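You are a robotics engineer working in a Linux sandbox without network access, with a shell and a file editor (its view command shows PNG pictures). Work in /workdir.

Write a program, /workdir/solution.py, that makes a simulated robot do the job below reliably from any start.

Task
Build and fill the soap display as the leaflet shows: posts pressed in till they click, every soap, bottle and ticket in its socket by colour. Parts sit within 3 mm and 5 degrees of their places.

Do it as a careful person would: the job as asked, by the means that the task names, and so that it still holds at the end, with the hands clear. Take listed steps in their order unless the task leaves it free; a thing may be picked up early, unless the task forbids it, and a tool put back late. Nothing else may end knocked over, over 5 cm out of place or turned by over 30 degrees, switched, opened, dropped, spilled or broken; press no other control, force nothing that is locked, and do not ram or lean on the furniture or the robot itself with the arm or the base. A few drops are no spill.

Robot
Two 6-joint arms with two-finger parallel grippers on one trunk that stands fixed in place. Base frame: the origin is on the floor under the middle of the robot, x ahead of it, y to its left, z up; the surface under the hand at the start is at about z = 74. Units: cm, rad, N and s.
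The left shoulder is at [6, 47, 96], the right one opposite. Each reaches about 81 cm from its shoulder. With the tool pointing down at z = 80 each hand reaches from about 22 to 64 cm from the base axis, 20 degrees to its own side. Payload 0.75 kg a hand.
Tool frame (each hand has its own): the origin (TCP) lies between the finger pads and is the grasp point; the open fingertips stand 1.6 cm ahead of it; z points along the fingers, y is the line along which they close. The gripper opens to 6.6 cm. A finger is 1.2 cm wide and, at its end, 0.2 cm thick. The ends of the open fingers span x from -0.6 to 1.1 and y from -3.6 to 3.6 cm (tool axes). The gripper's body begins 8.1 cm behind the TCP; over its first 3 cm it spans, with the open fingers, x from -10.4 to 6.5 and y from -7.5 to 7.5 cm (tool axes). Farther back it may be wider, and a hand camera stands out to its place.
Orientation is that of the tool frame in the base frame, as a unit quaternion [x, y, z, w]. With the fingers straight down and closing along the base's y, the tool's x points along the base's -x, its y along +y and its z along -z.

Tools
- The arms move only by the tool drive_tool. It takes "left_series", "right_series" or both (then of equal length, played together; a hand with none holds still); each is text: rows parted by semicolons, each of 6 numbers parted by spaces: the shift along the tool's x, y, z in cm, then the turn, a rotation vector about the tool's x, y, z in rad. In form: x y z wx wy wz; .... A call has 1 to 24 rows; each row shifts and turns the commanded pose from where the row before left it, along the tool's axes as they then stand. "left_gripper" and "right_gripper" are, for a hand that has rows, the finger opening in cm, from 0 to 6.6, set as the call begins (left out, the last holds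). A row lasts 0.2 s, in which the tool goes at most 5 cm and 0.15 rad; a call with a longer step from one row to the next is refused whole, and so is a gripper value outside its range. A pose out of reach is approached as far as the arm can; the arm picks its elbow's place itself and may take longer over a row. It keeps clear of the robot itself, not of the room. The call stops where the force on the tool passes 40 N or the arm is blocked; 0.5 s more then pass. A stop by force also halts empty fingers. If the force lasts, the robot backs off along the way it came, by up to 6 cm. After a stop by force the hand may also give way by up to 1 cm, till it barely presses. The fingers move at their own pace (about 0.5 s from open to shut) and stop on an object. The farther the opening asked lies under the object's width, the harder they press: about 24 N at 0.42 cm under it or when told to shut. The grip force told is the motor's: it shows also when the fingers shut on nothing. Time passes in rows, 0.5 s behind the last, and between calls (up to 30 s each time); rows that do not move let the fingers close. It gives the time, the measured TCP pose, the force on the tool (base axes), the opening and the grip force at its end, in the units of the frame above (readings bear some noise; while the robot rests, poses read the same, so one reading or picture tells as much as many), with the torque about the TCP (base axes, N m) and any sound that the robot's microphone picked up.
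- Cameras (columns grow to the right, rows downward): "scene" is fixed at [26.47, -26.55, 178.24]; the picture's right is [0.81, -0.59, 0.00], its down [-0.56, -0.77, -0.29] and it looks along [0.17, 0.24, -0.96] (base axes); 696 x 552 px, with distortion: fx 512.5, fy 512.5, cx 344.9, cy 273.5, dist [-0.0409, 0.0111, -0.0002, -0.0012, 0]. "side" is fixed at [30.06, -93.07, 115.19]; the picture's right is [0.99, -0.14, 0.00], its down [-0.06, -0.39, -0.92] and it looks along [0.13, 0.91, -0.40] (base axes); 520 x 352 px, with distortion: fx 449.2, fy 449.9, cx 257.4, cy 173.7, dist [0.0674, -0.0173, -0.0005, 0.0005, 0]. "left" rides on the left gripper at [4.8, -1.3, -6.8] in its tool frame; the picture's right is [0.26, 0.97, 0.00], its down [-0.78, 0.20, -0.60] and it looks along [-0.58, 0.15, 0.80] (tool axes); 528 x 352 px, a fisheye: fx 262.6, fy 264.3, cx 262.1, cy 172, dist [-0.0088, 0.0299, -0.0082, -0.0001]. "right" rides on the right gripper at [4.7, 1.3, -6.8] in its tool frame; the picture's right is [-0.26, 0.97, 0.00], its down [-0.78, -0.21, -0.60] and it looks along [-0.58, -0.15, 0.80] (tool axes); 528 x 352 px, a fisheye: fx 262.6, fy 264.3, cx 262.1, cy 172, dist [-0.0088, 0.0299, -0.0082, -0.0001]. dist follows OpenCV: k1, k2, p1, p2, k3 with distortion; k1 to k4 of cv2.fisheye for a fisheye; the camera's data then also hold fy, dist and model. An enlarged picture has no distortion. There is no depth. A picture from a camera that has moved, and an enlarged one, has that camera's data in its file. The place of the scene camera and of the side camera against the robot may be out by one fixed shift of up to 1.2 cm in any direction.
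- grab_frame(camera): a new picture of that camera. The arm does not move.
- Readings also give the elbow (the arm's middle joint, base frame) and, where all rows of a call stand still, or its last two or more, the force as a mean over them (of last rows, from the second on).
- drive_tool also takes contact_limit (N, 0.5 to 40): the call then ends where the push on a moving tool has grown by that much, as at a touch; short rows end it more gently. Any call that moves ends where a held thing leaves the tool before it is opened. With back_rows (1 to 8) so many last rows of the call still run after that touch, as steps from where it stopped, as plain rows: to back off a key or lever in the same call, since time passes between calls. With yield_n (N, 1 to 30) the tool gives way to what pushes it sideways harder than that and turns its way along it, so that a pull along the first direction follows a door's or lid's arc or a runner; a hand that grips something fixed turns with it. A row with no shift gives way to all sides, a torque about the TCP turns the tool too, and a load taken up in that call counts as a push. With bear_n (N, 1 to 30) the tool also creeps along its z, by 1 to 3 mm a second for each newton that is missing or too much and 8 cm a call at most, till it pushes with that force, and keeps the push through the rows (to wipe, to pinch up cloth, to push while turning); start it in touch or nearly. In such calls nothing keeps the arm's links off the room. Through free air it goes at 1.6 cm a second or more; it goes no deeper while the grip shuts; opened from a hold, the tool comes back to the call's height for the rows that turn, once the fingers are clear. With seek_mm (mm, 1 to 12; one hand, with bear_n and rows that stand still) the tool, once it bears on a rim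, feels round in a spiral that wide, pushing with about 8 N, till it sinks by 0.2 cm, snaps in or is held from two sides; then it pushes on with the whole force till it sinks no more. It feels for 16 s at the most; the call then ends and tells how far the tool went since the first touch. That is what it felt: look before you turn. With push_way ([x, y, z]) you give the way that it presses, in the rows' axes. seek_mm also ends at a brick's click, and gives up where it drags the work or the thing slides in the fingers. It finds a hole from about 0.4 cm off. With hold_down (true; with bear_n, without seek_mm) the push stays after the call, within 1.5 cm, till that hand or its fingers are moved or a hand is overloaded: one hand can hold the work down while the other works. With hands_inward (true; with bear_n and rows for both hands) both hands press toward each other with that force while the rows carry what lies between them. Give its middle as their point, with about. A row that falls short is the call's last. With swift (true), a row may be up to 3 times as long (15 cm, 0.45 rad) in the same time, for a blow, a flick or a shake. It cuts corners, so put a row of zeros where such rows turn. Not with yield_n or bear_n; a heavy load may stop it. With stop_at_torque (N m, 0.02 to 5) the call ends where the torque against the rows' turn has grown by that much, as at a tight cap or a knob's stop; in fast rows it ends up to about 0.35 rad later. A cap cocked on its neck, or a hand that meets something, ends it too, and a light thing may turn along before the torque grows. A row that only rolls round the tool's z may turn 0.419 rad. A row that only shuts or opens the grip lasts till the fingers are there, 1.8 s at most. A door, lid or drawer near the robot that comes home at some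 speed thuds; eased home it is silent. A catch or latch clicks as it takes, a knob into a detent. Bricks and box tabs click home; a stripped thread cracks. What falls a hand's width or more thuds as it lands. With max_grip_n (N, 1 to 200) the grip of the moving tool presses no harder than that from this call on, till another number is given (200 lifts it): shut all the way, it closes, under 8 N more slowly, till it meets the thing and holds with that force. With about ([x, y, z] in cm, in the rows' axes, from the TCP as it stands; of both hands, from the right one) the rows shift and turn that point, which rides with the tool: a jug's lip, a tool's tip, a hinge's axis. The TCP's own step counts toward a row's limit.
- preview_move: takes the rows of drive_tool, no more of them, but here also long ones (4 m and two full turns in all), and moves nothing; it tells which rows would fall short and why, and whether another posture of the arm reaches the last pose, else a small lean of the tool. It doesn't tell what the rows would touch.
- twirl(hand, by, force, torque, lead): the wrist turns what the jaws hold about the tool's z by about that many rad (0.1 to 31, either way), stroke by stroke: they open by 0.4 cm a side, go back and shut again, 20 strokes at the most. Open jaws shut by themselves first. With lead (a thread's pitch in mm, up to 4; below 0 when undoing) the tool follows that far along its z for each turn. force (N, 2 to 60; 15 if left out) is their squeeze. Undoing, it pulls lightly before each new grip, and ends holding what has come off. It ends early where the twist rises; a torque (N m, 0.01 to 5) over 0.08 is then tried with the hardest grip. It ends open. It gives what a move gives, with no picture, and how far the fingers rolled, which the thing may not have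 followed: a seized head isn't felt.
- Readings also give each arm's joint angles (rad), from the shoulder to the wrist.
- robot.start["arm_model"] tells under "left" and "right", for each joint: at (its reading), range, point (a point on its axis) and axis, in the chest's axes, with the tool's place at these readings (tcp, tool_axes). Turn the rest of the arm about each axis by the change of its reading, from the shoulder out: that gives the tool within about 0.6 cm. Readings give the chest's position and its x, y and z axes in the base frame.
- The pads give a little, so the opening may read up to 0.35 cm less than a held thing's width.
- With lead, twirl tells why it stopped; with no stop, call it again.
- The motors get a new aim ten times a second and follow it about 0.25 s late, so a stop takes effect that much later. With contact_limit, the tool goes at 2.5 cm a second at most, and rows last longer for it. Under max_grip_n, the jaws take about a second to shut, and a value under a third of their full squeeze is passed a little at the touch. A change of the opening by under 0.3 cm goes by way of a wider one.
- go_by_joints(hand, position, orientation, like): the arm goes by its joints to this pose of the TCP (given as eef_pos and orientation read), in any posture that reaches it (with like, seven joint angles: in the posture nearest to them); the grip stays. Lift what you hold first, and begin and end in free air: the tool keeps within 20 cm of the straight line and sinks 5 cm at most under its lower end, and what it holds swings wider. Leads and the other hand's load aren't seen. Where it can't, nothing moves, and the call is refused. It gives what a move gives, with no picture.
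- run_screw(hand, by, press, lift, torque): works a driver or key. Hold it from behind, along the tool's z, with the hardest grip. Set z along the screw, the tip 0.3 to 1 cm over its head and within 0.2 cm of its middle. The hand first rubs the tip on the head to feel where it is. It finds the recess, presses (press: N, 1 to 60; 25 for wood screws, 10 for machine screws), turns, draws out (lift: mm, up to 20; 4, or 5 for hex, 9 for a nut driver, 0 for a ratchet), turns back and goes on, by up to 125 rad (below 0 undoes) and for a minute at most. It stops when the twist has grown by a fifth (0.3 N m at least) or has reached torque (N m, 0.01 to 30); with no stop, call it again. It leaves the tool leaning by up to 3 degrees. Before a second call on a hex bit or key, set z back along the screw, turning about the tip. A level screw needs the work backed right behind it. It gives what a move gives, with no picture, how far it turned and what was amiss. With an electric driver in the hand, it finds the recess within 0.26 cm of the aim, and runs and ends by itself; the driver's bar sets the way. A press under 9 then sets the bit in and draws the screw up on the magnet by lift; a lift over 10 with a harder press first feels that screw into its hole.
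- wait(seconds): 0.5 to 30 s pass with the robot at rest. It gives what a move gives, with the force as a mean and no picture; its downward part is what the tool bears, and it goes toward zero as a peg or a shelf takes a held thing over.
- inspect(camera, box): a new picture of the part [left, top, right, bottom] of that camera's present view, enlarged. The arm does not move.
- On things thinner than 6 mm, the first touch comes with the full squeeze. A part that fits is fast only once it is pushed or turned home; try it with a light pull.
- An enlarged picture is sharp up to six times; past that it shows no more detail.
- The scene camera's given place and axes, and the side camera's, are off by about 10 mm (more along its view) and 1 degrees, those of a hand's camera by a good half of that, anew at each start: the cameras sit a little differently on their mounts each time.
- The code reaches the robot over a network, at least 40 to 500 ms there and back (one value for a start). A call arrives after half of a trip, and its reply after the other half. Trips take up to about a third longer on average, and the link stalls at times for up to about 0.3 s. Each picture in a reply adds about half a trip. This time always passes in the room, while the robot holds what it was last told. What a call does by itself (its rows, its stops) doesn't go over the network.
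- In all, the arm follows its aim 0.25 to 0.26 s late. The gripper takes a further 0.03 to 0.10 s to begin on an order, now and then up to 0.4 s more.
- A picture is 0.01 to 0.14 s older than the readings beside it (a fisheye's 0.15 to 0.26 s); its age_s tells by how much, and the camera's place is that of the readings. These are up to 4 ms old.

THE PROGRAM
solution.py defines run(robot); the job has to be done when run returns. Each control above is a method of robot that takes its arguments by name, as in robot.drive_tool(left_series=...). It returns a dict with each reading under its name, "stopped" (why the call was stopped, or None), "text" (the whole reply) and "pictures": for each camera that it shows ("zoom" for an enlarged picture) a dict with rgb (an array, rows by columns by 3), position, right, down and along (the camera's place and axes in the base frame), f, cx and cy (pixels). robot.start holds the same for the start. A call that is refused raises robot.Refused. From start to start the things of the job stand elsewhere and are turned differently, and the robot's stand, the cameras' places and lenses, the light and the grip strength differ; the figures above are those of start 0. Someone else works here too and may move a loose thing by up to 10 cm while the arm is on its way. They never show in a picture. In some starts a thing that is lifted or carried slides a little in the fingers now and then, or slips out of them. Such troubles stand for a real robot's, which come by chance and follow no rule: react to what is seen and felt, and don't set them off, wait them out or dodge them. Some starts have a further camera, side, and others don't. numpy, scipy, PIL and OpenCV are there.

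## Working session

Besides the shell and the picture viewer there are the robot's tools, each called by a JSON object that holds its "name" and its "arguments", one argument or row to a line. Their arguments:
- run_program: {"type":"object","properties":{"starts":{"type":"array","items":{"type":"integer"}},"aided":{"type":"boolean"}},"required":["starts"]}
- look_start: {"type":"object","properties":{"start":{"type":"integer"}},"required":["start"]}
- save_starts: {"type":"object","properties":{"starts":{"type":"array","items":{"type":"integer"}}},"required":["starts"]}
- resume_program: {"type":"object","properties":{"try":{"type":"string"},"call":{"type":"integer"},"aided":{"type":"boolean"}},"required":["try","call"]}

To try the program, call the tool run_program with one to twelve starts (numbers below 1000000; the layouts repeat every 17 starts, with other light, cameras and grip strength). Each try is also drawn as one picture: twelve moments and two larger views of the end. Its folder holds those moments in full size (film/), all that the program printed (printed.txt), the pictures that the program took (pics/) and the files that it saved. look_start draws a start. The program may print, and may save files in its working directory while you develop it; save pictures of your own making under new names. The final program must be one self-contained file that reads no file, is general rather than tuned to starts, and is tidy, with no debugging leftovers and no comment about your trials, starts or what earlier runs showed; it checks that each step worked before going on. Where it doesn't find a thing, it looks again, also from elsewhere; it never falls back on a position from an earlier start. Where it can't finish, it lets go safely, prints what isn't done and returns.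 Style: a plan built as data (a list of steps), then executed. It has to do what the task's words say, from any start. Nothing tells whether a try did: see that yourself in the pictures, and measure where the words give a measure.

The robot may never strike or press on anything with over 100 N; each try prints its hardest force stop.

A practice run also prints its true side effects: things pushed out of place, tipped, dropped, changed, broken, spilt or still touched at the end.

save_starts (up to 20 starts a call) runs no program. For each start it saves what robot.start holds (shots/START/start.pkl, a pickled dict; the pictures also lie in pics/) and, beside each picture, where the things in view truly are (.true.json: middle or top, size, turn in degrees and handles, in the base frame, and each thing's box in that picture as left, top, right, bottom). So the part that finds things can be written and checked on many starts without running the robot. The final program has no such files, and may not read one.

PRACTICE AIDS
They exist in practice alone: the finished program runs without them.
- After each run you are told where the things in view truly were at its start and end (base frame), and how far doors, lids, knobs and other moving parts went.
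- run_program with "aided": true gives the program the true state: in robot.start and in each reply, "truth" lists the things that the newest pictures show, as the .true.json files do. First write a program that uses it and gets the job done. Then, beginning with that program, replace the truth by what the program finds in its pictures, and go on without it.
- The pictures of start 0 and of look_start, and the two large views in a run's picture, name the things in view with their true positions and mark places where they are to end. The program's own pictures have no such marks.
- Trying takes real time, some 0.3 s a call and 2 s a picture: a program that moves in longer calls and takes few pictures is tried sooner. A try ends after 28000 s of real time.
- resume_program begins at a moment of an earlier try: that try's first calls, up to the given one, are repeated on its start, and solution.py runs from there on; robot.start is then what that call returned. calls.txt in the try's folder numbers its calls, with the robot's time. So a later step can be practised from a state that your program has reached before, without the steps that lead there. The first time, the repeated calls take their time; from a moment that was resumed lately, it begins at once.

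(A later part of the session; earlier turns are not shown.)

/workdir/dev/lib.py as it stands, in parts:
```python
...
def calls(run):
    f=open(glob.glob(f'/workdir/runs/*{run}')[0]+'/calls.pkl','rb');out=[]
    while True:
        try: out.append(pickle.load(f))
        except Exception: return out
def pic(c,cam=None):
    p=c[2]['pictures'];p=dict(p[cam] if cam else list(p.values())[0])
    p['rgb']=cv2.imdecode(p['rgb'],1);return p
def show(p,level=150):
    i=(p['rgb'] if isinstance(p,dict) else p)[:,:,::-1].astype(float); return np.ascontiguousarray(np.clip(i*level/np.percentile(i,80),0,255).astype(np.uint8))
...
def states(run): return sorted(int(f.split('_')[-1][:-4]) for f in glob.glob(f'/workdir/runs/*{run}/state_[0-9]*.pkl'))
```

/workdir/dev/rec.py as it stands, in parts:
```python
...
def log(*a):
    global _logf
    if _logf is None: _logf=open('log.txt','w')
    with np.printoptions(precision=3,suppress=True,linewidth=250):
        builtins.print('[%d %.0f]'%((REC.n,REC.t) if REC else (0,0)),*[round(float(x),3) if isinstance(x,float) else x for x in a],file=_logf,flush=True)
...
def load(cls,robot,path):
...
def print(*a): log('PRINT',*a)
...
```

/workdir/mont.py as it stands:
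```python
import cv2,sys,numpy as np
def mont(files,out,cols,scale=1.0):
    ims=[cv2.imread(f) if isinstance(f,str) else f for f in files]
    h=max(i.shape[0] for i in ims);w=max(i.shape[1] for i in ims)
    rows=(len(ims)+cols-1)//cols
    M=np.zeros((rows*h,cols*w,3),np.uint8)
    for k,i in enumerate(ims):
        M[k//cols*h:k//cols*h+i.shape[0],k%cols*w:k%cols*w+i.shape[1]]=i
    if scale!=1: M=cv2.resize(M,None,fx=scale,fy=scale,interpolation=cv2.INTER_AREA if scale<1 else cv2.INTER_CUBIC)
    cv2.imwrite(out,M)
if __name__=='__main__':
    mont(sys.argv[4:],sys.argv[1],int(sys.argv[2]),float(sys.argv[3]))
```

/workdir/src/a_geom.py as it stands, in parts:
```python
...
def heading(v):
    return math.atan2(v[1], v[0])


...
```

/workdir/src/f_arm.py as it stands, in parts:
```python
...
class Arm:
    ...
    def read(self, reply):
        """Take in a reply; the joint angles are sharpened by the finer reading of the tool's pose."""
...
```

```bash
cd /workdir; cat > dev/st <<'EOF'
#!/usr/bin/env python3
import sys,glob,re
for d in sorted(glob.glob(f'/workdir/runs/{sys.argv[1]}_start*')):
    out=[]
    for blk in re.split(r'(?=\[\d+ \d+\] === )',open(d+'/log.txt').read())[1:]:
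        h=blk.split('\n')[0].split()
        if h[3]=='slide': out.append('>');continue
        n=blk.count(' sink ')
        out.append(('~' if h[6]=='None' else '')+h[5][:2]+str(n)+('@'+h[0][1:] if n>3 else ''))
    print(d[-3:],*out)
EOF
chmod +x dev/st; dev/st 017; cat > dev/lr <<'EOF'
#!/bin/bash
# dev/lr run from to [width]
/workdir/dev/lg $1 | awk -v a=$2 -v b=$3 '{n=substr($1,2)+0; if(n>=a&&n<=b)print}' | sed -E 's/^\[([0-9]+) [0-9]+\]/\1/; s/-\. /0 /g; s/-\.\]/0]/g; s/\.\]/]/g; s/,//g' | cut -c1-${4:-200}
EOF
chmod +x dev/lr; dev/lr 017_start179 290 400
```

```text
170 > su2 ~su1 su2 sh1 ~po1 ~po1 > > > po3 po2 he3 bo1 bo3 bo1 bo1 so1 so1 so1 so1 so1 ti1 ti4@772 ti7@835 ti7@927 ti9@1021 he2
171 > su2 su1 sh5@167 > > po1 po17@297 po17@523 po1 he6@778 bo21@887 bo1 bo1 bo1 ~bo9@1224 ~bo1 bo4@1339 ~so1 so1 so1 ~so2 so1 so1 ~so1 so1 ti1 ti1 ti5@1682 ti2 ti9@1907 ~ti1 ti2
172 > ~su1 su1 ~su1 su1 sh1 > ~po1 > ~po1 po2 po1 he3 bo1 bo1 bo1 bo1 so2 so1 so1 so1 so1 ti1 ti1 ti4@797 ti4@860 ti21@915 ti1
173 > su0 su1 su0 su1 su2 sh1 ~so1 ~po1 > > po1 po2 he17@534 he17@796 he5@1076 bo1 bo1 bo0 bo1 bo1 so3 so3 so1 so1 so1 so1 ti1 ti4@1674 ti1 ti2 ti2
174 ~su1 su7@94 su1 sh1 > > ~po1 po1 po1 he2 bo1 bo1 bo1 bo1 so1 so1 so1 ~so1 so1 so1 ti2 ti1 ti10@785 ti1 ti1 ti1
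175 > su1 su1 sh1 ~po1 > > po2 po1 he4@307 bo1 bo2 bo1 bo1 so1 so1 so1 so1 ti2 ti1 ti7@790 ti7@880 ti1
176 > su1 su2 sh1 > > > > po1 po1 he3 bo16@398 bo1 bo1 bo1 so1 so1 so1 so1 so1 ti2 ti1 ti19@1138 ti1 ti1 ti1
178 ~po1 > > su1 su0 su1 sh1 > po1 po1 he17@344 he2 bo1 bo1 bo1 bo0 bo0 bo1 so1 so2 ~so1 so1 so1 so1 ti1 ti1 ti21@1166 ti2 ti1
179 ~su1 su1 ~su1 su1 sh1 > ~po0 > > > po17@320 po17@629 po17@934 po0 po17@1301 po0 po1 bo1 bo1 bo1 bo1 so1 so0 so1 so2 so1 so1 ti1 ti1 ti1 ti17@2089 ti1 ti1
180 ~po1 > su1 su1 sh1 > po1 po1 he1 bo1 bo1 bo1 bo1 so1 so1 so1 so2 so1 ti2 ti1 ti1 ti20@698 ti18@957 ti1
184 > su0 su1 ~su1 su1 sh3 ~po1 > > > > > > > > po2 po1 he4@1901 so1 so1 so1 so2 ~so1 so1 ti1 ti1 ti1 ti3 ~ti1 ti1
186 su1 ~su1 su3 sh0 sh1 ~po1 > ~so1 > > > > po1 po2 he8@500 bo1 bo1 bo1 bo1 so1 so0 so0 so0 so0 so0 so0 so1 so1 so1 ti1 ti2 ti6@1244 ti1 ti2
291 sight wood base .993 [.019 -.12 .001]
294 shut [.15 .04 .02] 3.92 3.92
295 behind [-3.12 2.43 -.01 .01 .01 .07] [1. -12. 3] 3.93
296 behind [-3.11 1.89 -.04 .03 .02 .09] [1. -25. 3] 3.95
301 slid: to plan [2.115 -1.431 -.068] to felt [.159 -.013 .001] .899
301 saved real 778 TRUTH bottle shelf [. . ] tilt 0
301 rehearsed [37.186 6.123] -179.861 ['l'] 26.698 25.078
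301 === slide left arm [. -6.2 -.3] [-2.057 12.325 .097]
308 sight wood base .992 [.014 .06 -.001]
310 shut [.03 -.01 .06] 3.92 3.92
311 behind [.49 .97 -.06 .02 .01 .01] [9. -18. -4] 3.93
312 behind [.59 1.01 -.13 .02 .01 .03] [7. -18. -2] 3.93
313 behind [.2 .59 -.19 .03 .01 .04] [5. -16. 0] 3.93
314 behind [.02 .4 -.24 .03 .02 .04] [5. -17. -6] 3.93
315 behind [.01 .33 -.26 .03 .02 .04] [. -13. 6] 3.93
320 slid: to plan [-.08 -.285 -.044] to felt [.172 -.029 -.001] .994
320 saved real 827 TRUTH bottle shelf [.1 . ] tilt 0
320 rehearsed [37.106 5.838] 177.613 [] 21.521 18.288
320 === carry white post (-8.0 6.6 0 right arm .886 pad [. .3 10.5] dir [. -.9 -.3]
322 look left arm 500 hidden .0 dist 53.195 [.8 -.1 -.6]
326 sight white post .843 [.281 -.06 .001]
329 shut [.13 .11 -.04] 1.5 1.6
336 measure [[.94 60] [.52 79] [.82 128]] base [0 112 67] [.025 .102 .002] sd [.06 .07 .04]
336 gauge .896 pad [-.01 .42 10.78] turn [-.03 0 -.01] off [.05 .03 2.18 0 . .02] 1.5
337 hover [.38 -.03 .29 . 0 -.01] [2. 1. 3]
338 hover [.21 . .1 . -.01 0] [2. 1. 3]
339 hover [-.08 .02 -.08 . . 0] [1. . 2]
345 sink -.36 -.03 .79 3| -.33 .11 .68 5| -.32 .18 .66 9| -.27 .25 .66 14| -.26 .34 .63 18| -.26 .35 .63 20| 
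350 measure [[.91 59] [.58 88] [.82 123]] base [0 118 65] [-.03 -.005 .002] sd [.06 .07 .04]
350 gauge .868 pad [.03 .45 11.31] turn [. .03 .01] off [.17 .25 1.74 .03 -.01 -.01] 1.5
351 hover [-.23 .08 .02 0 0 0] [2. 1. 2]
352 hover [-.6 .04 -.51 0 .01 .01] [-7. -4. 3]
353 hover [-.11 . 0 0 . ] [1. . 2]
362 sink -.17 -.10 1.14 3| -.11 -.10 .92 3| -.13 -.13 .53 4| -.14 -.13 .16 3| -.08 -.07 .12 6| .01 .09 .10 10| .05 .13 .10 11| .11 .25 .11 14| .17 .29 .11 18| 
367 measure [[.86 57] [.57 86] [.81 122]] base [0 117 63] [.016 -.011 -.001] sd [.06 .07 .03]
367 gauge .826 pad [.03 .44 11.28] turn [0 .03 .01] off [.04 .36 2.43 .03 -.01 0] 1.5
368 hover [.15 .21 .21 . 0 ] [-1. 0 4]
369 hover [-.07 .1 .06 .01 0 .01] [1. 1. 3]
370 hover [0 -.14 -.19 0 0 0] [-2. 0 2]
377 sink .11 -.27 .78 3| .05 -.48 .12 4| .17 -.30 .11 6| .17 -.24 .11 11| .24 -.15 .10 13| .22 -.13 .09 13| .25 -.12 .08 19| 
382 measure [[.85 57] [.56 84] [.84 128]] base [0 114 65] [.013 -.011 .001] sd [.06 .07 .04]
382 gauge .821 pad [.05 .48 11.48] turn [.01 .02 0] off [-.17 .2 2.24 .02 .01 -.02] 1.5
383 hover [-.35 -.29 -.3 -.01 .01 ] [-6. -4. 3]
384 hover [.01 -.12 -.22 0 . 0] [-8. -4. 4]
385 hover [.1 .02 0 . -.01 ] [-3. -1. 3]
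393 sink .09 -.01 .89 3| .21 -.00 .52 3| .11 -.05 .03 4| .18 -.01 .00 6| .29 .10 .01 9| .34 .17 .00 11| .34 .29 -.03 16| .36 .30 -.03 18| 
398 measure [[.87 59] [.55 83] [.83 126]] base [0 115 65] [-.022 .027 ] sd [.06 .07 .04]
398 gauge .831 pad [.04 .5 11.49] turn [-.01 .03 .01] off [.04 .44 2.36 .03 -.01 0] 1.5
399 hover [.38 .03 .29 . -.01 -.01] [0 0 4]
400 hover [.22 .02 .07 . 0 0] [-1. -1. 2]
```

```bash
cd /workdir && dev/lr 017_start179 225 275 160; python3 mont.py v/a.png 3 1 runs/017_start179/fit/0350_m_*
```

```text
228 slid: to plan [.669 1.787 -.033] to felt [-.964 -.024 -.073] .897
228 saved real 547 TRUTH bottle shelf [. -.1 ] tilt 0
228 rehearsed [38.295 5.647] 167.585 [white post 'l' 'l' 'l'] 42.19 38.786
228 === carry white post None right arm .181 pad [. .3 10.5] dir [. -1. 0]
232 sight white post .933 [.213 .001 ]
235 shut [.08 -.05 -.12] 1.5 1.6
237 while placing: the white post has slipped out of the fingers
239 PRINT Taking stock as the white post has slipped out of the fingers.
239 saved trouble239 real 589 TRUTH bottle shelf [. -.1 ] tilt 0
248 stock: lost white post 0
248 stock: lost pink ticket .54
248 stock: lost blue ticket .54
248 stock: seated wood support .733
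248 stock: seated wood support .636
248 stock: seated wood shelf .902
250 look left arm 359 hidden .0 dist 37.092 [0 -.7 -.7]
252 look right arm 500 hidden .0 dist 24.059 [-.1 .7 -.7]
256 find white post [.45 .39 .64 .6] [37.9 -21. 74.7] [-.99 .17 ]
258 look left arm 500 hidden .0 dist 25.881 [-.3 -.5 -.8]
260 look right arm 500 hidden .1 dist 29.208 [.4 .6 -.7]
263 find pink ticket [.62 .76 .07 .02 .81 .76] [36.1 23. 76.1] [. . 1]
266 find blue ticket [.65 .78 -.01 -.04 .84 .78] [32.2 22.9 76.1] [. . 1]
266 saved real 658 TRUTH bottle shelf [. -.1 ] tilt 0
266 rehearsed [39.197 8.2] 173.477 ['l' 'l' 'l'] 36.739 35.977
266 === slide left arm [13.9 -2.9 -.3] [-6.897 -11.136 1.074]
272 sight wood base .98 [-.013 .023 ]
275 shut [.02 -.05 -.03] 1.22 1.22
```

View /workdir/v/a.png

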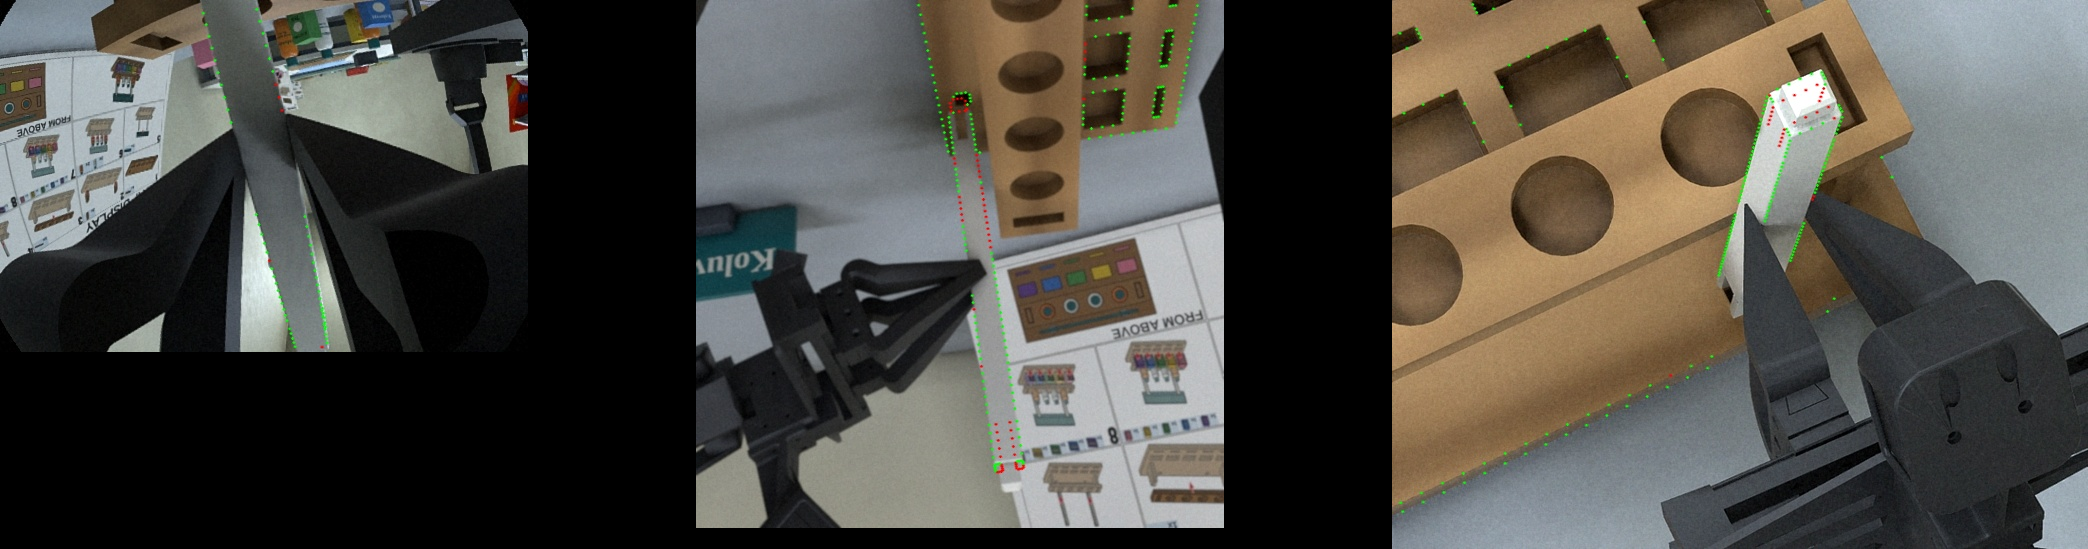

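```bash
cd /workdir && grep -h "ends white" runs/017*/log.txt | awk '{printf "%s %s %s| ", $6,$7,$8 $9}'; echo; dev/lr 017_start171 297 345 160;  dev/lr 017_start171 496 524 160; dev/lr 017_start171 722 780 160
```

```text
[0.99, 0.85] [0.991| [0.94, 0.87] [0.996| [0.77, 0.9] [1.| [0.88, 0.72] [0.999| [0.79, 0.94] [0.998| [0.9, 0.8] [0.981| [0.85, 0.96] [0.997| [0.96, 0.81] [1.0.026| [0.75, 0.85] [1.| [0.75, 0.87] [0.994| [0.92, 0.81] [0.994| [0.97, 0.86] [0.995| [0.82, 0.97] [0.9990.051| [0.75, 0.92] [0.999| [0.87, 0.78] [0.9990.039| [0.78, 0.91] [0.998| [0.99, 0.84] [1.| [0.96, 0.87] [1.| [0.8, 0.96] [0.997| [0.77, 0.95] [0.993| [0.8, 0.95] [1.0.004| [0.96, 0.76] [1.0.011| [0.89, 0.82] [1.| [0.82, 0.91] [1.| 
297 measure [[.53 37] [.74 79] [.8 137]] base [51 203 47] [-.083 .077 0] sd [.06 .06 .04]
297 verify white post [0 -.03 .08 0 . -.02] .787
297 saved real 740 
297 === carry white post (8.0 6.6 0 right arm .245 pad [0 -.3 10.5] dir [. 1. -.2]
298 look left arm 227 hidden .0 dist 48.288 [-.3 -.6 -.7]
303 sight white post .966 [-.04 .126 -.001]
306 shut [.02 .12 -.07] 1.48 1.6
313 measure [[.95 35] [.74 114] [.6 87]] base [0 85 18] [.127 .093 .001] sd [.07 .07 .05]
313 gauge .875 pad [-.05 -.33 10.39] turn [0 .01 0] off [.45 .09 2.58 0 -.01 ] 1.48
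314 hover [-.13 -.2 -.1 0 . 0] [-4. -6. 2]
315 hover [-.01 -.04 .07 -.01 . ] [-3. -7. 3]
318 sink -.00 .04 1.16 4| .09 .06 1.07 8| .21 .11 1.06 11| 
323 measure [[.89 32] [.81 145] [.6 88]] base [0 78 17] [.031 -.028 ] sd [.07 .07 .06]
323 gauge .821 pad [-.05 -.37 10.4] turn [.01 .01 -.01] off [.17 .05 2.29 -.01 -.02 -.01] 1.48
324 hover [.04 .02 .03 0 . ] [-2. -5. 3]
327 sink -.02 -.04 1.11 5| .09 .01 1.06 8| .19 .03 1.05 12| 
332 measure [[.86 32] [.73 113] [.65 95]] base [0 76 17] [.009 .036 0] sd [.07 .07 .06]
332 gauge .8 pad [-.06 -.36 10.43] turn [-.01 .01 0] off [.02 .07 2.4 -.01 0 .01] 1.48
333 hover [-.04 -.14 -.01 -.01 . 0] [-4. -6. 3]
334 hover [0 .03 -.01 . 0 ] [-3. -6. 4]
337 sink .00 .05 1.03 3| .11 .12 .99 8| .17 .19 .99 12| 
342 measure [[.97 36] [.73 122] [.6 88]] base [0 74 17] [.002 -.046 .001] sd [.07 .07 .06]
342 gauge .9 pad [-.07 -.36 10.38] turn [.01 . 0] off [-.01 .16 2.42 . -.01 -.01] 1.48
343 hover [.01 .03 0 0 0 ] [-3. -6. 3]
496 PRINT Taking stock as the white post does not go home.
496 saved trouble496 real 1060 
506 stock: lost white post 0
506 stock: lost blue ticket .508
506 stock: lost purple ticket .547
506 stock: seated wood support .771
506 stock: seated wood support .881
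506 stock: seated wood shelf .96
506 stock: seated white post .863
508 look left arm 205 hidden .0 dist 41.505 [.1 -.7 -.7]
509 look right arm 500 hidden .0 dist 27.596 [.6 .6 -.6]
513 find white post [.59 .57 .79 .75 .82 .77] [48. -34.4 74.6] [1. -.04 ]
514 look left arm 500 hidden .0 dist 22.031 [.5 -.3 -.8]
516 look right arm 500 hidden .1 dist 31.225 [.2 .8 -.6]
518 find blue ticket [.9 .83 -.03 -.09 .89 .83] [36.7 11.7 75.7] [. . 1]
519 look left arm 500 hidden .0 dist 25.964 [-.6 -.3 -.8]
520 look right arm 500 hidden .033 dist 27.957 [.7 .4 -.6]
523 find purple ticket [.55 .79 -.03 -.09 .85 .79] [48. 11.7 76.1] [0 . 1]
523 saved real 1115 
523 === carry white post (8.0 6.6 0 right arm 1.829 pad [. -.3 10.5] dir [. 1. -.2]
524 look left arm 184 hidden .0 dist 54.604 [-.3 -.8 -.5]
722 PRINT Taking stock as the white post does not go home.
722 saved trouble722 real 1449 
731 stock: lost white post 0
731 stock: lost blue ticket .508
731 stock: lost purple ticket .533
731 stock: seated wood support .896
731 stock: seated wood support .81
731 stock: seated wood shelf .956
731 stock: seated white post .847
733 look left arm 164 hidden .0 dist 53.699 [-.2 -.8 -.6]
734 look right arm 500 hidden .0 dist 25.187 [.5 .5 -.7]
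738 find white post [.58 .57 .77 .71 .8 .74] [48.2 -34.2 74.6] [1. -.04 ]
739 look left arm 500 hidden .0 dist 23.139 [.3 -.6 -.7]
741 look right arm 500 hidden .033 dist 26.037 [.5 .6 -.6]
743 find blue ticket [.7 .86 -.03 -.09 .7 .87] [36.7 11.6 76.1] [0 . 1]
745 look left arm 500 hidden .033 dist 30.182 [.3 -.7 -.7]
746 look right arm 500 hidden .0 dist 31.238 [.5 .6 -.6]
749 find purple ticket [.84 .79 -.03 -.09 .83 .78] [48.1 11.6 75.7] [0 . 1]
749 saved real 1505 
749 === carry white post (8.0 6.6 0 right arm 2.797 pad [. -.3 10.5] dir [. 1. -.2]
750 look left arm 176 hidden .0 dist 55.742 [-.2 -.6 -.8]
754 sight white post .678 [.188 -.085 -.002]
756 shut [-.07 .07 -.06] 1.48 1.6
763 measure [[.97 34] [.72 81] [.76 107]] base [0 67 19] [.044 .01 .001] sd [.08 .07 .09]
763 gauge .895 pad [-.04 -.24 10.79] turn [. .01 0] off [.43 .01 2.18 -.01 -.02 0] 1.48
764 hover [-.08 -.19 -.05 -.01 . ] [-4. -6. 4]
765 hover [.01 .02 .02 . 0 ] [-4. -6. 3]
772 sink .01 .04 1.11 3| .01 .07 .90 6| .14 .11 .87 8| .18 .12 .85 12| .17 .16 .82 14| .22 .21 .79 20| -.10 .07 -.21 14| snap
778 measure [[.8 64] [.71 102] [.53 92]] base [0 87 25] [-.029 .226 -.001] sd [.08 .08 .08]
778 verify white post [.36 .04 -.05 0 0 -.01] .771
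778 saved real 1556 
778 === carry teal header (0 6.6 19.3 right arm 2.582 pad [. . 4.8] dir [-.5 . -.9]
```

```bash
cd /workdir; dev/lr 017_start171 345 720 160 | grep sink | cut -c1-100 | head -32; python3 mont.py v/a.png 3 1 runs/017_start171/fit/0332_m_* runs/017_start171/fit/0778_m_*
```

```text
346 sink .02 -.00 1.15 3| .07 .09 1.07 7| .18 .08 1.07 11| 
358 sink .03 .10 1.26 4| .02 .13 1.02 6| .03 .14 1.02 7| .09 .15 1.00 10| 
370 sink -.05 .05 1.22 4| -.02 .06 1.03 7| .04 .05 1.03 9| .13 .04 1.03 11| 
382 sink .04 -.06 1.22 3| .06 -.01 1.04 5| .07 -.01 1.03 6| .10 .02 1.01 10| 
393 sink -.09 .06 1.18 3| -.01 .14 1.02 8| .05 .15 1.03 10| .11 .19 1.02 12| 
403 sink .01 .02 1.02 3| .11 .02 1.00 9| .19 .07 .98 10| 
413 sink .11 .09 1.06 4| .16 .14 1.05 8| .18 .18 1.04 11| 
423 sink -.03 .02 1.10 3| .07 -.01 1.04 8| .11 -.00 1.04 12| 
432 sink .03 -.14 1.05 4| .18 -.09 1.04 8| .27 .00 1.03 13| 
444 sink -.01 -.01 1.14 4| -.01 -.02 .99 7| .03 -.01 .99 9| .10 .03 .99 12| 
456 sink .01 -.18 1.07 4| .08 -.18 1.06 8| .20 -.15 1.06 13| 
468 sink .11 .03 1.19 4| .15 .07 1.00 8| .20 .08 1.01 9| .23 .17 1.01 10| 
480 sink .03 -.04 1.03 5| .12 -.10 1.02 8| .20 -.09 1.02 11| 
493 sink -.14 .16 .87 -5| -.01 .24 .52 3| -.27 .19 .07 3| .02 .26 -.19 7| .14 .27 -.24 11| 
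543 sink .03 .07 1.13 7| .09 .13 1.13 6| .19 .14 1.11 11| 
553 sink -.05 .01 1.35 3| -.02 .01 1.06 4| .07 .04 1.05 8| .12 .06 1.05 11| 
563 sink .06 .10 1.12 6| .17 .11 1.12 9| .23 .15 1.10 13| 
572 sink .10 -.05 1.06 7| .19 -.04 1.06 10| .25 .02 1.07 11| 
583 sink -.03 -.10 1.17 4| -.02 -.02 1.09 9| .04 .03 1.07 11| 
595 sink -.01 -.08 1.16 4| .05 -.06 1.15 7| .16 -.11 1.11 11| 
606 sink .06 -.06 1.11 7| .10 -.02 1.10 9| .13 -.01 1.10 12| 
619 sink .01 .06 1.11 3| .13 .05 1.10 9| .13 .06 1.10 12| 
629 sink .13 -.03 1.05 7| .23 -.01 1.04 8| .33 .04 1.05 14| 
640 sink -.05 -.01 1.08 2| -.03 .07 1.08 8| -.03 .07 1.06 10| 
652 sink -.02 .01 1.06 6| .09 -.03 1.05 10| .12 -.03 1.05 14| 
663 sink .05 -.08 1.12 3| .06 -.07 1.06 8| .07 -.04 1.06 10| 
672 sink .01 .09 1.24 4| -.01 .14 1.14 6| .02 .17 1.12 12| 
684 sink -.01 -.12 1.11 5| .07 -.18 1.10 8| .16 -.11 1.12 11| 
695 sink .03 -.11 1.23 4| .05 -.06 1.07 7| .07 -.06 1.07 9| .09 -.04 1.06 11| 
707 sink -.01 .00 1.20 4| .00 -.03 1.06 7| .09 -.02 1.07 9| .17 .02 1.05 13| 
719 sink -.19 .05 .92 3| -.11 .14 .43 2| -.21 .03 -.01 5| -.18 .06 -.04 10| 
```

View /workdir/v/a.png

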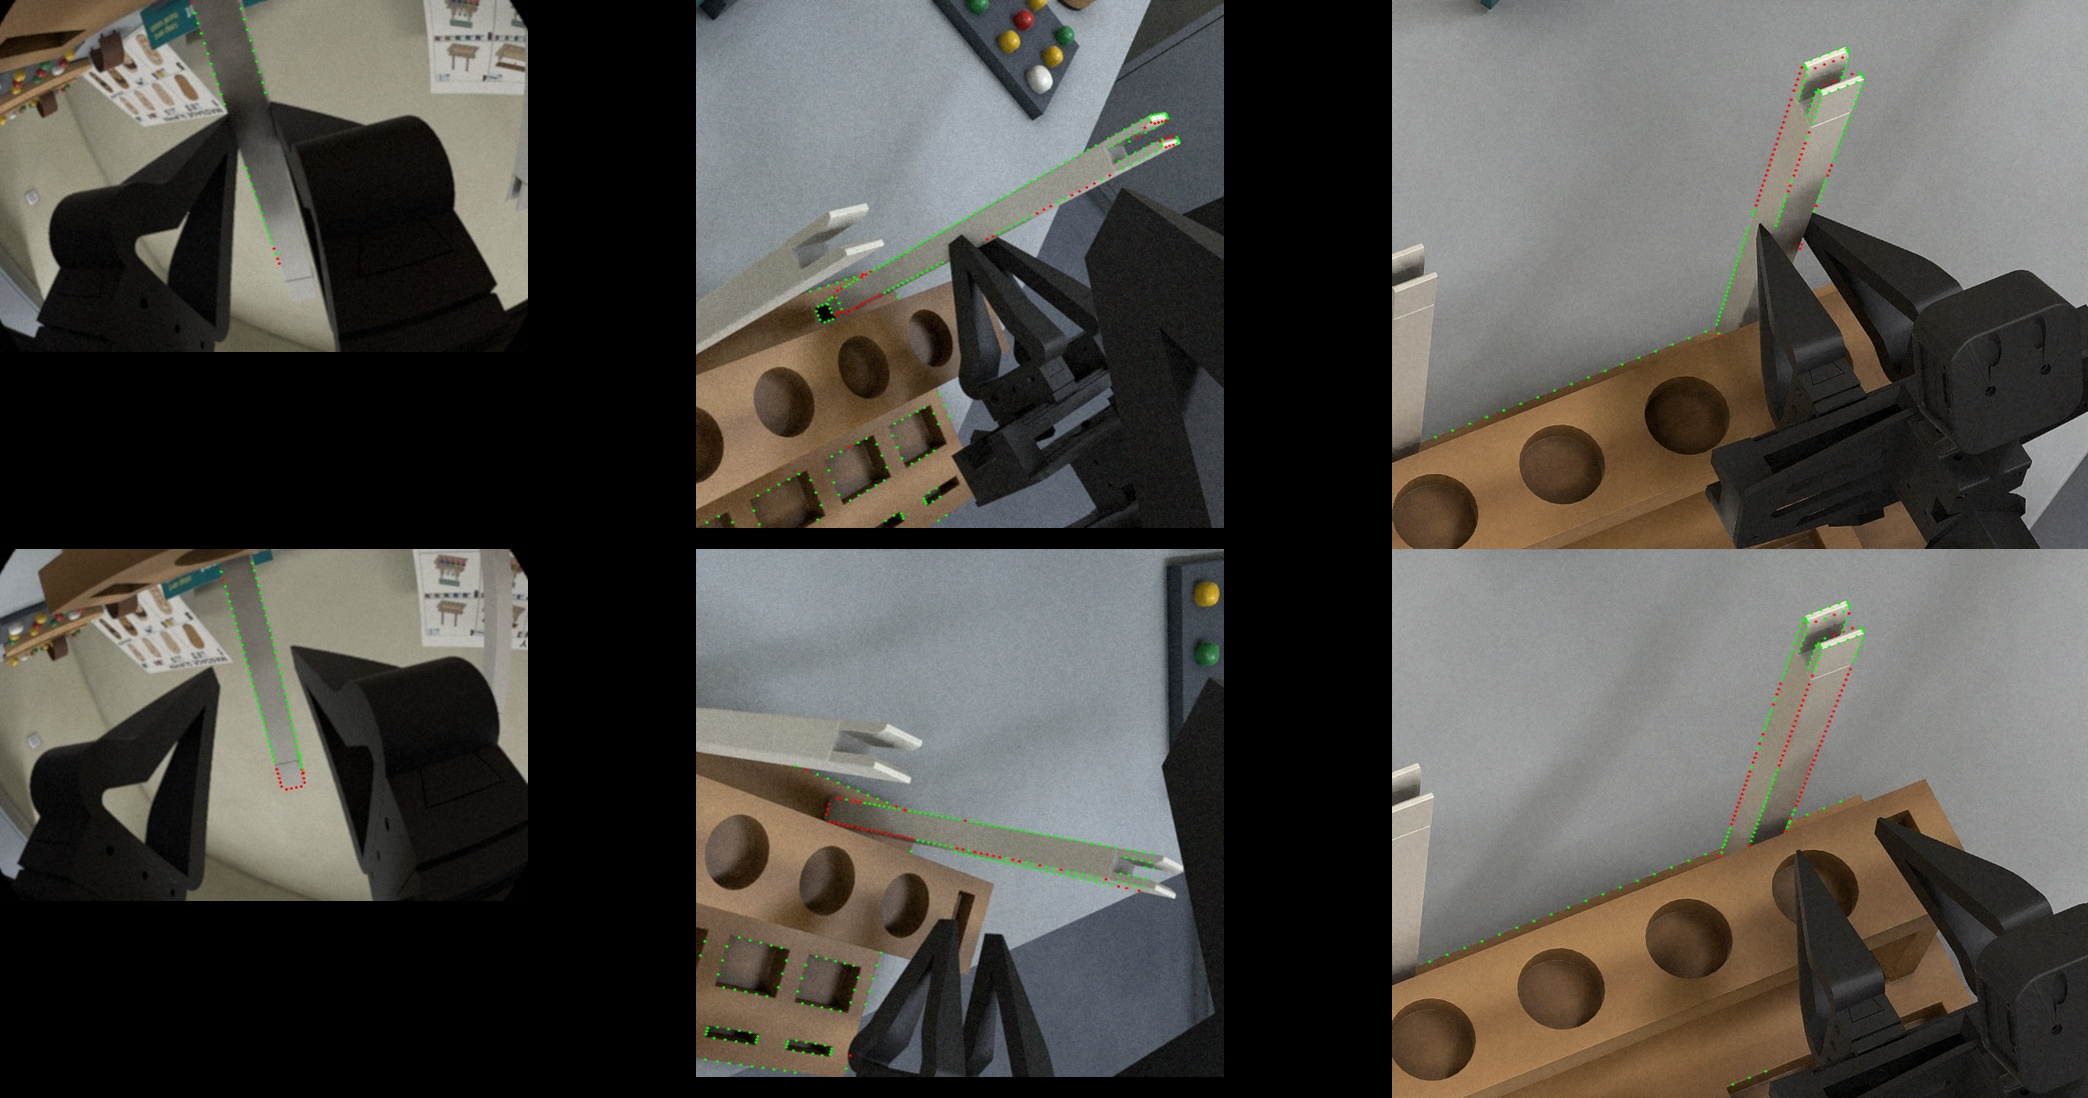

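```bash
cd /workdir && for d in runs/017_*; do grep -h "sink.*snap" $d/log.txt | sed -E 's/^\[([0-9]+) [0-9]+\] +sink/\1/; s/ -?[0-9.]+ -?[0-9.]+ (-?[0-9.]+) (-?[0-9]+)\|/ \1:\2/g' | sed "s/^/${d: -3} /"; done; echo; for s in 170 172 173 175 186 184; do awk '/=== /{p=($0~/post \(/)} p&&/sink/&&!/snap/' runs/017_start$s/log.txt | sed -E 's/^\[([0-9]+) [0-9]+\] +sink/\1/; s/([ -])0\./\1./g'; done
```

```text
170 348 1.00:4 0.59:4 0.14:4 -0.01:6 snap
170 383 1.27:9 1.23:6 0.44:4 0.19:10 snap
171 291 0.97:3 0.52:2 0.08:3 0.05:6 -0.04:8 snap
171 772 1.11:3 0.90:6 0.87:8 0.85:12 0.82:14 0.79:20 -0.21:14 snap
172 340 1.30:4 1.23:6 0.29:4 0.15:10 snap
172 370 1.06:4 0.65:4 0.24:3 0.08:6 snap
173 490 1.10:6 1.11:8 0.94:7 0.09:6 0.01:9 snap
173 528 1.11:4 0.60:5 0.15:5 0.02:9 snap
174 337 1.10:4 0.71:4 0.37:4 0.26:6 0.16:9 snap
174 366 0.97:4 0.61:3 0.17:2 -0.00:6 snap
175 277 1.07:3 0.69:4 0.27:4 0.15:4 0.14:4 0.04:8 snap
175 301 1.14:7 0.56:5 0.17:8 snap
176 280 1.18:4 0.79:4 0.33:5 0.30:7 0.22:9 snap
176 311 1.15:5 0.69:5 0.34:5 0.21:7 0.14:9 snap
178 292 0.90:4 0.53:5 0.27:5 0.27:6 0.17:11 snap
178 338 1.21:4 0.76:3 0.38:2 0.06:6 -0.05:7 snap
179 1678 1.10:6 1.11:8 0.26:4 0.08:8 snap
180 248 1.17:2 1.04:4 0.84:4 0.60:5 0.19:4 0.17:6 0.07:8 snap
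180 277 1.12:4 0.99:7 0.63:6 0.17:6 0.00:8 snap
184 1868 1.19:3 0.89:4 0.89:4 0.86:3 -0.10:8 snap
184 1895 1.29:4 1.09:6 1.01:8 0.26:4 0.05:10 snap
186 453 1.06:3 0.50:4 0.11:5 -0.37:5 -0.52:7 snap
186 494 1.03:4 0.62:5 0.49:7 0.49:8 0.47:10 -0.52:4 snap

326 -.19 .04 1.00 3| -.16 .10 .99 6| -.02 .17 .99 12| 
337 -.02 -.04 1.13 4| -.03 -.06 1.00 7| -.01 -.05 1.01 6| .05 .05 .99 10| 
373 -.04 .06 1.27 4| .08 .15 1.26 9| .15 .19 1.26 12| 
326 .11 -.00 1.21 7| .18 -.11 1.21 7| .23 -.23 1.19 9| 
518 .16 .18 1.04 5| .23 .47 1.05 10| .23 .68 1.01 12| 
263 -.07 -.00 1.14 3| -.06 .07 1.12 5| -.03 .09 1.12 10| 
480 -.08 -.12 1.06 8| .02 .04 1.04 8| .17 .24 .99 10| 
1854 -.02 .04 1.53 2| -.02 .01 1.34 3| .03 -.07 1.13 3| .02 .05 .92 -2| .11 .11 .90 4| .13 .16 .88 6| .19 .21 .88 6| .20 .22 .87 13| .19 .22 .87 11| 
```

```bash
cd /workdir && cat > dev/crop <<'EOF'
#!/usr/bin/env python3
# crop out scale (file x y r)...
import sys,cv2,numpy as np,glob
o=[];a=sys.argv[3:]
for f,x,y,r in zip(a[::4],*[map(int,a[k::4]) for k in(1,2,3)]):
    im=cv2.copyMakeBorder(cv2.imread(glob.glob(f)[0]),r,r,r,r,0)[y:y+2*r,x:x+2*r];o.append(cv2.resize(im,(int(sys.argv[2]),)*2,interpolation=cv2.INTER_CUBIC))
cv2.imwrite(sys.argv[1],np.hstack(o))
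EOF
chmod +x dev/crop; cat > /tmp/t.py <<'EOF'
exec(open('/workdir/dev/lib.py').read())
C=calls('017_start171');o=[]
for n in (312,331,341,390):
    while C[n][1].get('camera')!='left': n-=1
    im=show(pic(C[n]),230)[270:350,90:170];o.append(cv2.resize(im,(400,400),interpolation=cv2.INTER_CUBIC))
cv2.imwrite('v/a.png',np.hstack(o))
for n in states('017_start171')[:16]:
    w=load(Job,None,f'runs/017_start171/state_{n}.pkl');k=n
    while not any(t['name']=='display base' for t in C[k][2].get('truth',[])): k-=1
    t=[t for t in C[k][2]['truth'] if t['name']=='display base'][0]
    print(n,k,w.bench.base.T[:3,3]-t['centre'],np.degrees(heading(w.bench.base.T[:3,0])).round(1),t['yaw'])
EOF
python3 /tmp/t.py; dev/lr 017_start171 0 90 250 | grep -E "cal|bundle"
```

```text
93 93 [-0.914 -0.919  1.214] -90.6 -91.0
136 136 [-0.977 -0.921  1.18 ] -90.7 -91.0
167 167 [-1.047 -0.875  1.154] -90.6 -91.0
240 240 [-1.07  -0.644  1.2  ] -90.7 -91.0
256 256 [-0.937 -0.809  1.237] -97.9 -99.0
270 270 [-1.069 -0.992  1.241] -118.0 -119.0
297 297 [-1.131 -0.862  1.234] -118.1 -119.0
523 523 [-1.037 -0.938  1.215] -118.0 -119.0
749 749 [-1.034 -0.932  1.228] -118.0 -119.0
778 778 [-1.019 -0.695  1.229] -118.0 -119.0
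887 887 [-1.041 -0.994  1.192] -118.0 -119.0
1128 1128 [-1.001 -1.015  1.046] -118.0 -119.0
1159 1159 [-1.036 -0.96   1.028] -118.1 -119.0
1190 1190 [-1.079 -0.944  1.041] -118.1 -119.0
1224 1224 [-1.126 -0.877  1.081] -118.0 -119.0
1317 1317 [-1.006 -1.001  1.08 ] -118.0 -119.0
79 bundle [.77 .87 .84 .74 .78 .87 .85 .82 .71 .79 .78 .76 .77 .76 .89 .8 .68 .75] [-.564 -.969 .556 .01 -.004 .002]
79 cal [.03 .02 .07 .1 .03 .02 .07 .03 .09 .09 .08 .06 .06 .04 .13 .02 .1 .06]
79 saved cal real 205 
```

View /workdir/v/a.png

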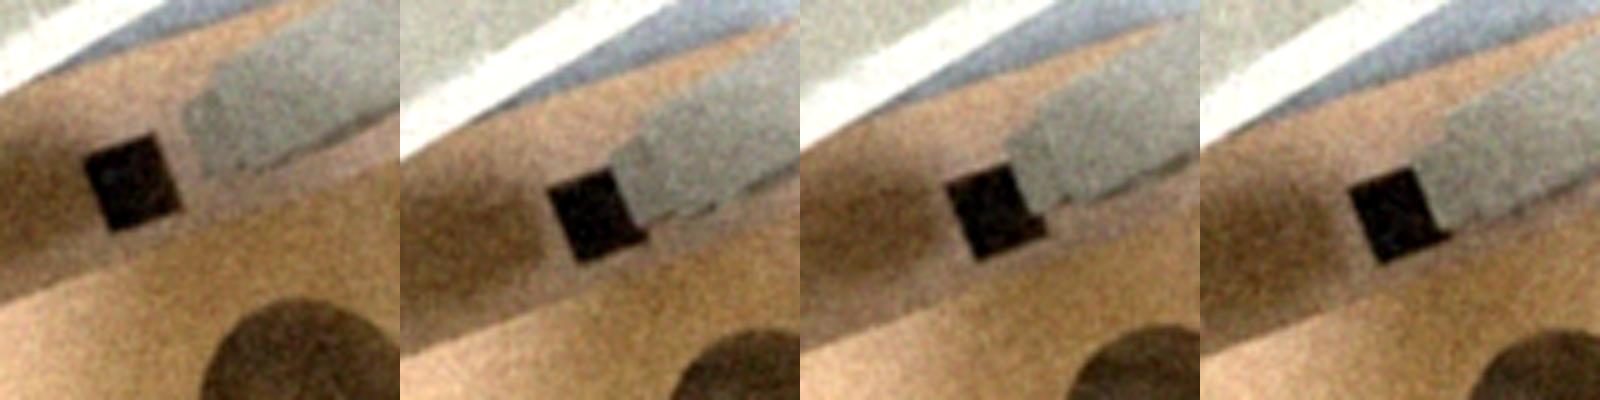

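```bash
cd /workdir && dev/lr 017_start173 534 600 170 | grep -v hover; dev/lr 017_start178 344 400 170 | grep -v hover;  dev/lr 017_start186 500 630 170 | grep -E "sink|gauge" | cut -c1-130
```

```text
534 measure [[.82 71] [.77 115] [.87 111]] base [37 232 79] [.091 .034 .001] sd [.06 .07 .03]
534 verify white post [.04 .04 -.02 . 0 -.02] .847
534 saved real 1253 
534 === carry teal header (0 6.6 19.3 right arm .37 pad [. . 4.8] dir [-.6 . -.8]
534 refused swing [1.746 .342 1.02 -.211 1.512 1.672] [.224 .685 .765 1.626 1.771 .899]
537 look left arm 500 hidden .1 dist 22.195 [-.3 -.9 -.3]
542 sight teal header .594 [-.021 -.06 .001]
544 shut [.04 -.1 -.19] .5 .6
545 refused swing [.007 .772 1.294 .77 1.182 1.208] [.861 .336 .891 -.336 1.367 -.694]
552 measure [[.8 20] [.95 62]] base [81 0] [.157 -.155 -.004] sd [.06 .06 .04]
552 owners [[.04 .86 -.02] [.21 .47 -.04]] [[.52 75] [.81 66]]
552 gauge .912 pad [-.02 -.01 5.2] turn [. -.01 .02] off [.26 .48 3.04 -.02 -.01 -.04] .5
557 sink .12 .11 2.11 3| .21 .20 2.02 7| .29 .27 1.99 13| 
561 measure [[.88 22] [.88 59]] base [82 0] [-.048 .21 .001] sd [.08 .06 .03]
561 owners [[.09 -.07 -.05] [.04 .08 -.0]] [[.86 165] [.82 70]]
561 gauge .843 pad [-.21 .02 5.05] turn [0 -.02 -.01] off [.08 -.26 3.31 .02 -.02 .05] .5
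569 sink .06 .05 1.96 4| .14 .02 1.54 2| .10 .04 1.20 4| .05 .02 .65 2| .04 .01 -.01 5| .16 .07 -.05 11| 
572 measure [[.81 22] [.75 55]] base [69 0] [.003 -.049 -.005] sd [.05 .06 .04]
572 owners [[.23 .94 .0] [.45 .4 -.06]] [[.24 34] [.68 38]]
572 gauge .733 pad [.11 .02 5.28] turn [-.01 -.03 0] off [-.18 .66 -.18 .01 -.01 -.04] .5
575 measure [[.85 22] [.91 62]] base [68 0] [.123 -.039 .003] sd [.09 .06 .04]
575 owners [[-.02 .62 -.04] [.04 .29 -.04]] [[.5 55] [.82 66]]
575 gauge .873 pad [-.24 -.02 5.17] turn [.02 . .01] off [.22 .64 3.18 -.01 . -.02] .5
582 sink .12 -.06 1.95 7| .17 -.05 1.92 7| .24 .01 1.85 14| .26 .03 1.84 13| 
586 measure [[.91 21] [.93 64]] base [70 0] [-.082 .23 .002] sd [.06 .07 .03]
586 owners [[.1 -.15 -.06] [.05 -.09 -.01]] [[.9 133] [.89 63]]
586 gauge .889 pad [-.03 .07 5.03] turn [-.01 .11 ] off [-.95 -.24 3.24 .02 .11 .02] .5
596 sink -.05 .03 1.46 3| -.10 -.02 .68 3| -.09 .02 .19 3| .01 .05 -.02 6| .01 .05 -.02 5| 
599 measure [[.72 18] [.75 56]] base [85 0] [-.019 -.285 -.003] sd [.05 .06 .04]
599 owners [[.19 .97 .01] [.32 .43 -.06]] [[.28 42] [.72 41]]
599 gauge .718 pad [.07 .01 5.21] turn [-.01 -.02 .01] off [-.02 .56 -.13 0 -.01 -.05] .5
344 measure [[.61 49] [.47 90] [.77 162]] base [0 56 77] [.034 .029 ] sd [.07 .07 .04]
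344 verify white post [.06 -.01 .01 . . 0] .761
344 saved real 895 
344 === carry teal header (0 6.6 19.3 right arm .194 pad [. . 4.8] dir [-.6 . -.8]
345 look left arm 500 hidden .067 dist 24.85 [.5 -.8 -.4]
350 sight teal header .571 [.001 -.125 0]
352 shut [-.03 .15 -.07] .51 .6
358 measure [[.52 11] [.72 58]] base [49 0] [.093 -.027 .001] sd [.06 .06 .04]
358 owners [[-.19 .01 .0] [-.23 -.13 -.05]] [[.58 61] [.73 113]]
358 gauge .69 pad [.53 .03 4.69] turn [. 0 .01] off [-.52 -.03 3.37 0 -.01 -.01] .51
368 sink .02 -.07 2.29 0| .02 -.12 2.17 2| -.14 -.09 1.75 1| -.16 -.17 1.37 2| -.27 -.26 1.04 3| -.30 -.28 .79 3| -.30 -.28 .39 3| -.23 -.24 .11 4| 
371 measure [[.58 11] [.76 78]] base [62 0] [-.229 .046 .001] sd [.05 .07 .04]
371 owners [[-.06 .12 -.0] [-.03 -.02 -.06]] [[.6 46] [.73 94]]
371 gauge .743 pad [.6 .08 4.76] turn [-.02 . -.02] off [.41 .14 .07 .03 . -.01] .51
374 measure [[.58 11] [.72 58]] base [55 0] [.144 -.01 .002] sd [.06 .06 .04]
374 owners [[-.16 -.01 -.02] [-.21 -.14 -.03]] [[.57 79] [.71 110]]
374 gauge .69 pad [.55 .1 4.68] turn [.02 . .01] off [.31 -.22 3.42 -.02 -.01 ] .51
386 sink -.02 .04 2.30 2| -.04 .05 2.08 2| -.10 .13 2.00 3| -.19 -.04 1.53 3| -.21 -.07 1.31 2| -.23 -.11 .94 3| -.25 -.09 .52 4| -.27 -.09 .38 3| -.26 -.12 .17 4| 
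389 measure [[.44 7] [.77 79]] base [63 0] [-.016 -.075 -.001] sd [.05 .07 .04]
389 owners [[-.12 .13 -.03] [-.17 -.02 -.07]] [[.53 40] [.7 91]]
389 gauge .752 pad [.6 .05 4.73] turn [-.02 0 0] off [.33 .07 .15 .02 0 -.01] .51
392 measure [[.53 10] [.72 58]] base [59 0] [0 .023 -.003] sd [.06 .06 .04]
392 owners [[-.11 .06 -.02] [-.06 -.27 -.06]] [[.59 86] [.7 109]]
392 gauge .69 pad [.54 .07 4.67] turn [.02 . .01] off [.29 -.27 3.01 -.02 -.01 0] .51
395 sink -.07 .08 2.39 2| -.15 .05 2.30 5| 
399 measure [[.65 13] [.72 58]] base [61 0] [-.021 .072 .002] sd [.06 .06 .04]
399 owners [[-.11 .02 -.02] [-.1 -.23 -.05]] [[.52 64] [.61 95]]
399 gauge .699 pad [.61 .09 4.65] turn [.01 -.01 -.01] off [.3 -.03 3.19 0 -.01 .01] .51
518 gauge .906 pad [.28 .1 5.24] turn [0 -.02 .01] off [-.19 -.06 3.29 0 -.01 -.01] .49
527 sink -.04 .10 2.32 2| -.35 .17 1.71 1| -.51 .19 1.14 5| -.54 .24 .86 7| -.47 .24 .60 7| -.43 .27 .58 11| -.39 .32 .58 13| 
531 gauge .773 pad [.36 .12 5.72] turn [0 -.01 ] off [.17 .29 2.58 .01 -.01 ] .49
541 sink -.24 .15 2.04 3| -.22 .13 1.73 4| -.26 .13 1.47 3| -.28 .16 1.14 3| -.30 .15 .81 4| -.28 .14 .54 4| -.34 .15 .14 3| -.28 
544 gauge .621 pad [.36 .18 5.8] turn [-.02 0 ] off [.29 -.03 .05 . 0 -.01] .49
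547 gauge .94 pad [.42 .13 5.73] turn [.01 . ] off [.11 .14 3.19 0 -.01 ] .49
558 sink .01 .06 2.31 4| .06 .09 2.27 6| .13 .05 2.12 8| .11 .05 1.98 9| .14 .05 1.76 8| .11 .04 1.58 8| .11 .03 1.33 8| .23 .05 1
562 gauge .731 pad [.32 . 5.78] turn [. -.15 -.01] off [1.06 .74 2.9 .02 -.16 -.02] .49
570 sink -.09 -.10 2.13 3| -.00 .02 2.08 6| -.18 .03 1.79 7| -.29 .03 1.39 8| -.41 .07 .84 5| -.37 .05 .40 6| -.29 .04 .00 7| 
573 gauge .673 pad [.24 .11 5.71] turn [-.03 . -.04] off [.25 -.33 .08 .05 .01 .05] .49
576 gauge .917 pad [.29 .13 5.67] turn [.03 0 .02] off [.14 -.44 3.15 -.02 0 .04] .49
585 sink -.03 .10 2.19 4| -.05 .14 1.87 4| -.08 .13 1.48 3| -.12 .14 1.14 4| -.22 .16 .76 4| -.26 .14 .31 3| -.21 .19 .09 4| -.16 
588 gauge .667 pad [.34 .1 5.65] turn [-.01 -.01 .01] off [.34 -.07 .09 . 0 -.01] .49
591 gauge .94 pad [.31 .08 5.65] turn [.01 . ] off [.24 .17 3.21 . . .01] .49
602 sink .11 .04 2.12 6| .24 .03 1.97 7| .36 .01 1.80 7| .42 .00 1.69 7| .49 -.12 1.29 9| .55 -.07 1.23 10| .63 -.02 1.22 15| 
606 gauge .909 pad [.26 .02 5.68] turn [.01 -.16 0] off [.91 .74 3.15 .01 -.16 -.02] .49
611 sink .01 .02 2.13 4| .11 -.00 2.07 6| .18 -.01 1.97 5| 
615 gauge .912 pad [.29 .08 5.59] turn [-.01 .01 -.01] off [.16 -.22 3.13 .02 .01 .04] .49
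625 sink .04 .10 1.99 3| .09 .13 1.64 3| .05 .11 1.38 4| .01 .15 .97 2| .00 .16 .51 4| .03 .17 .16 3| .10 .19 .09 6| 
628 gauge .677 pad [.37 .09 5.63] turn [-.02 -.01 -.02] off [-.03 .17 .05 .03 0 -.02] .49
```

```bash
cd /workdir && python3 mont.py v/a.png 4 1 runs/017_start173/fit/0586_m_* runs/017_start173/fit/0599_m_*
```

```text
(no output)
```

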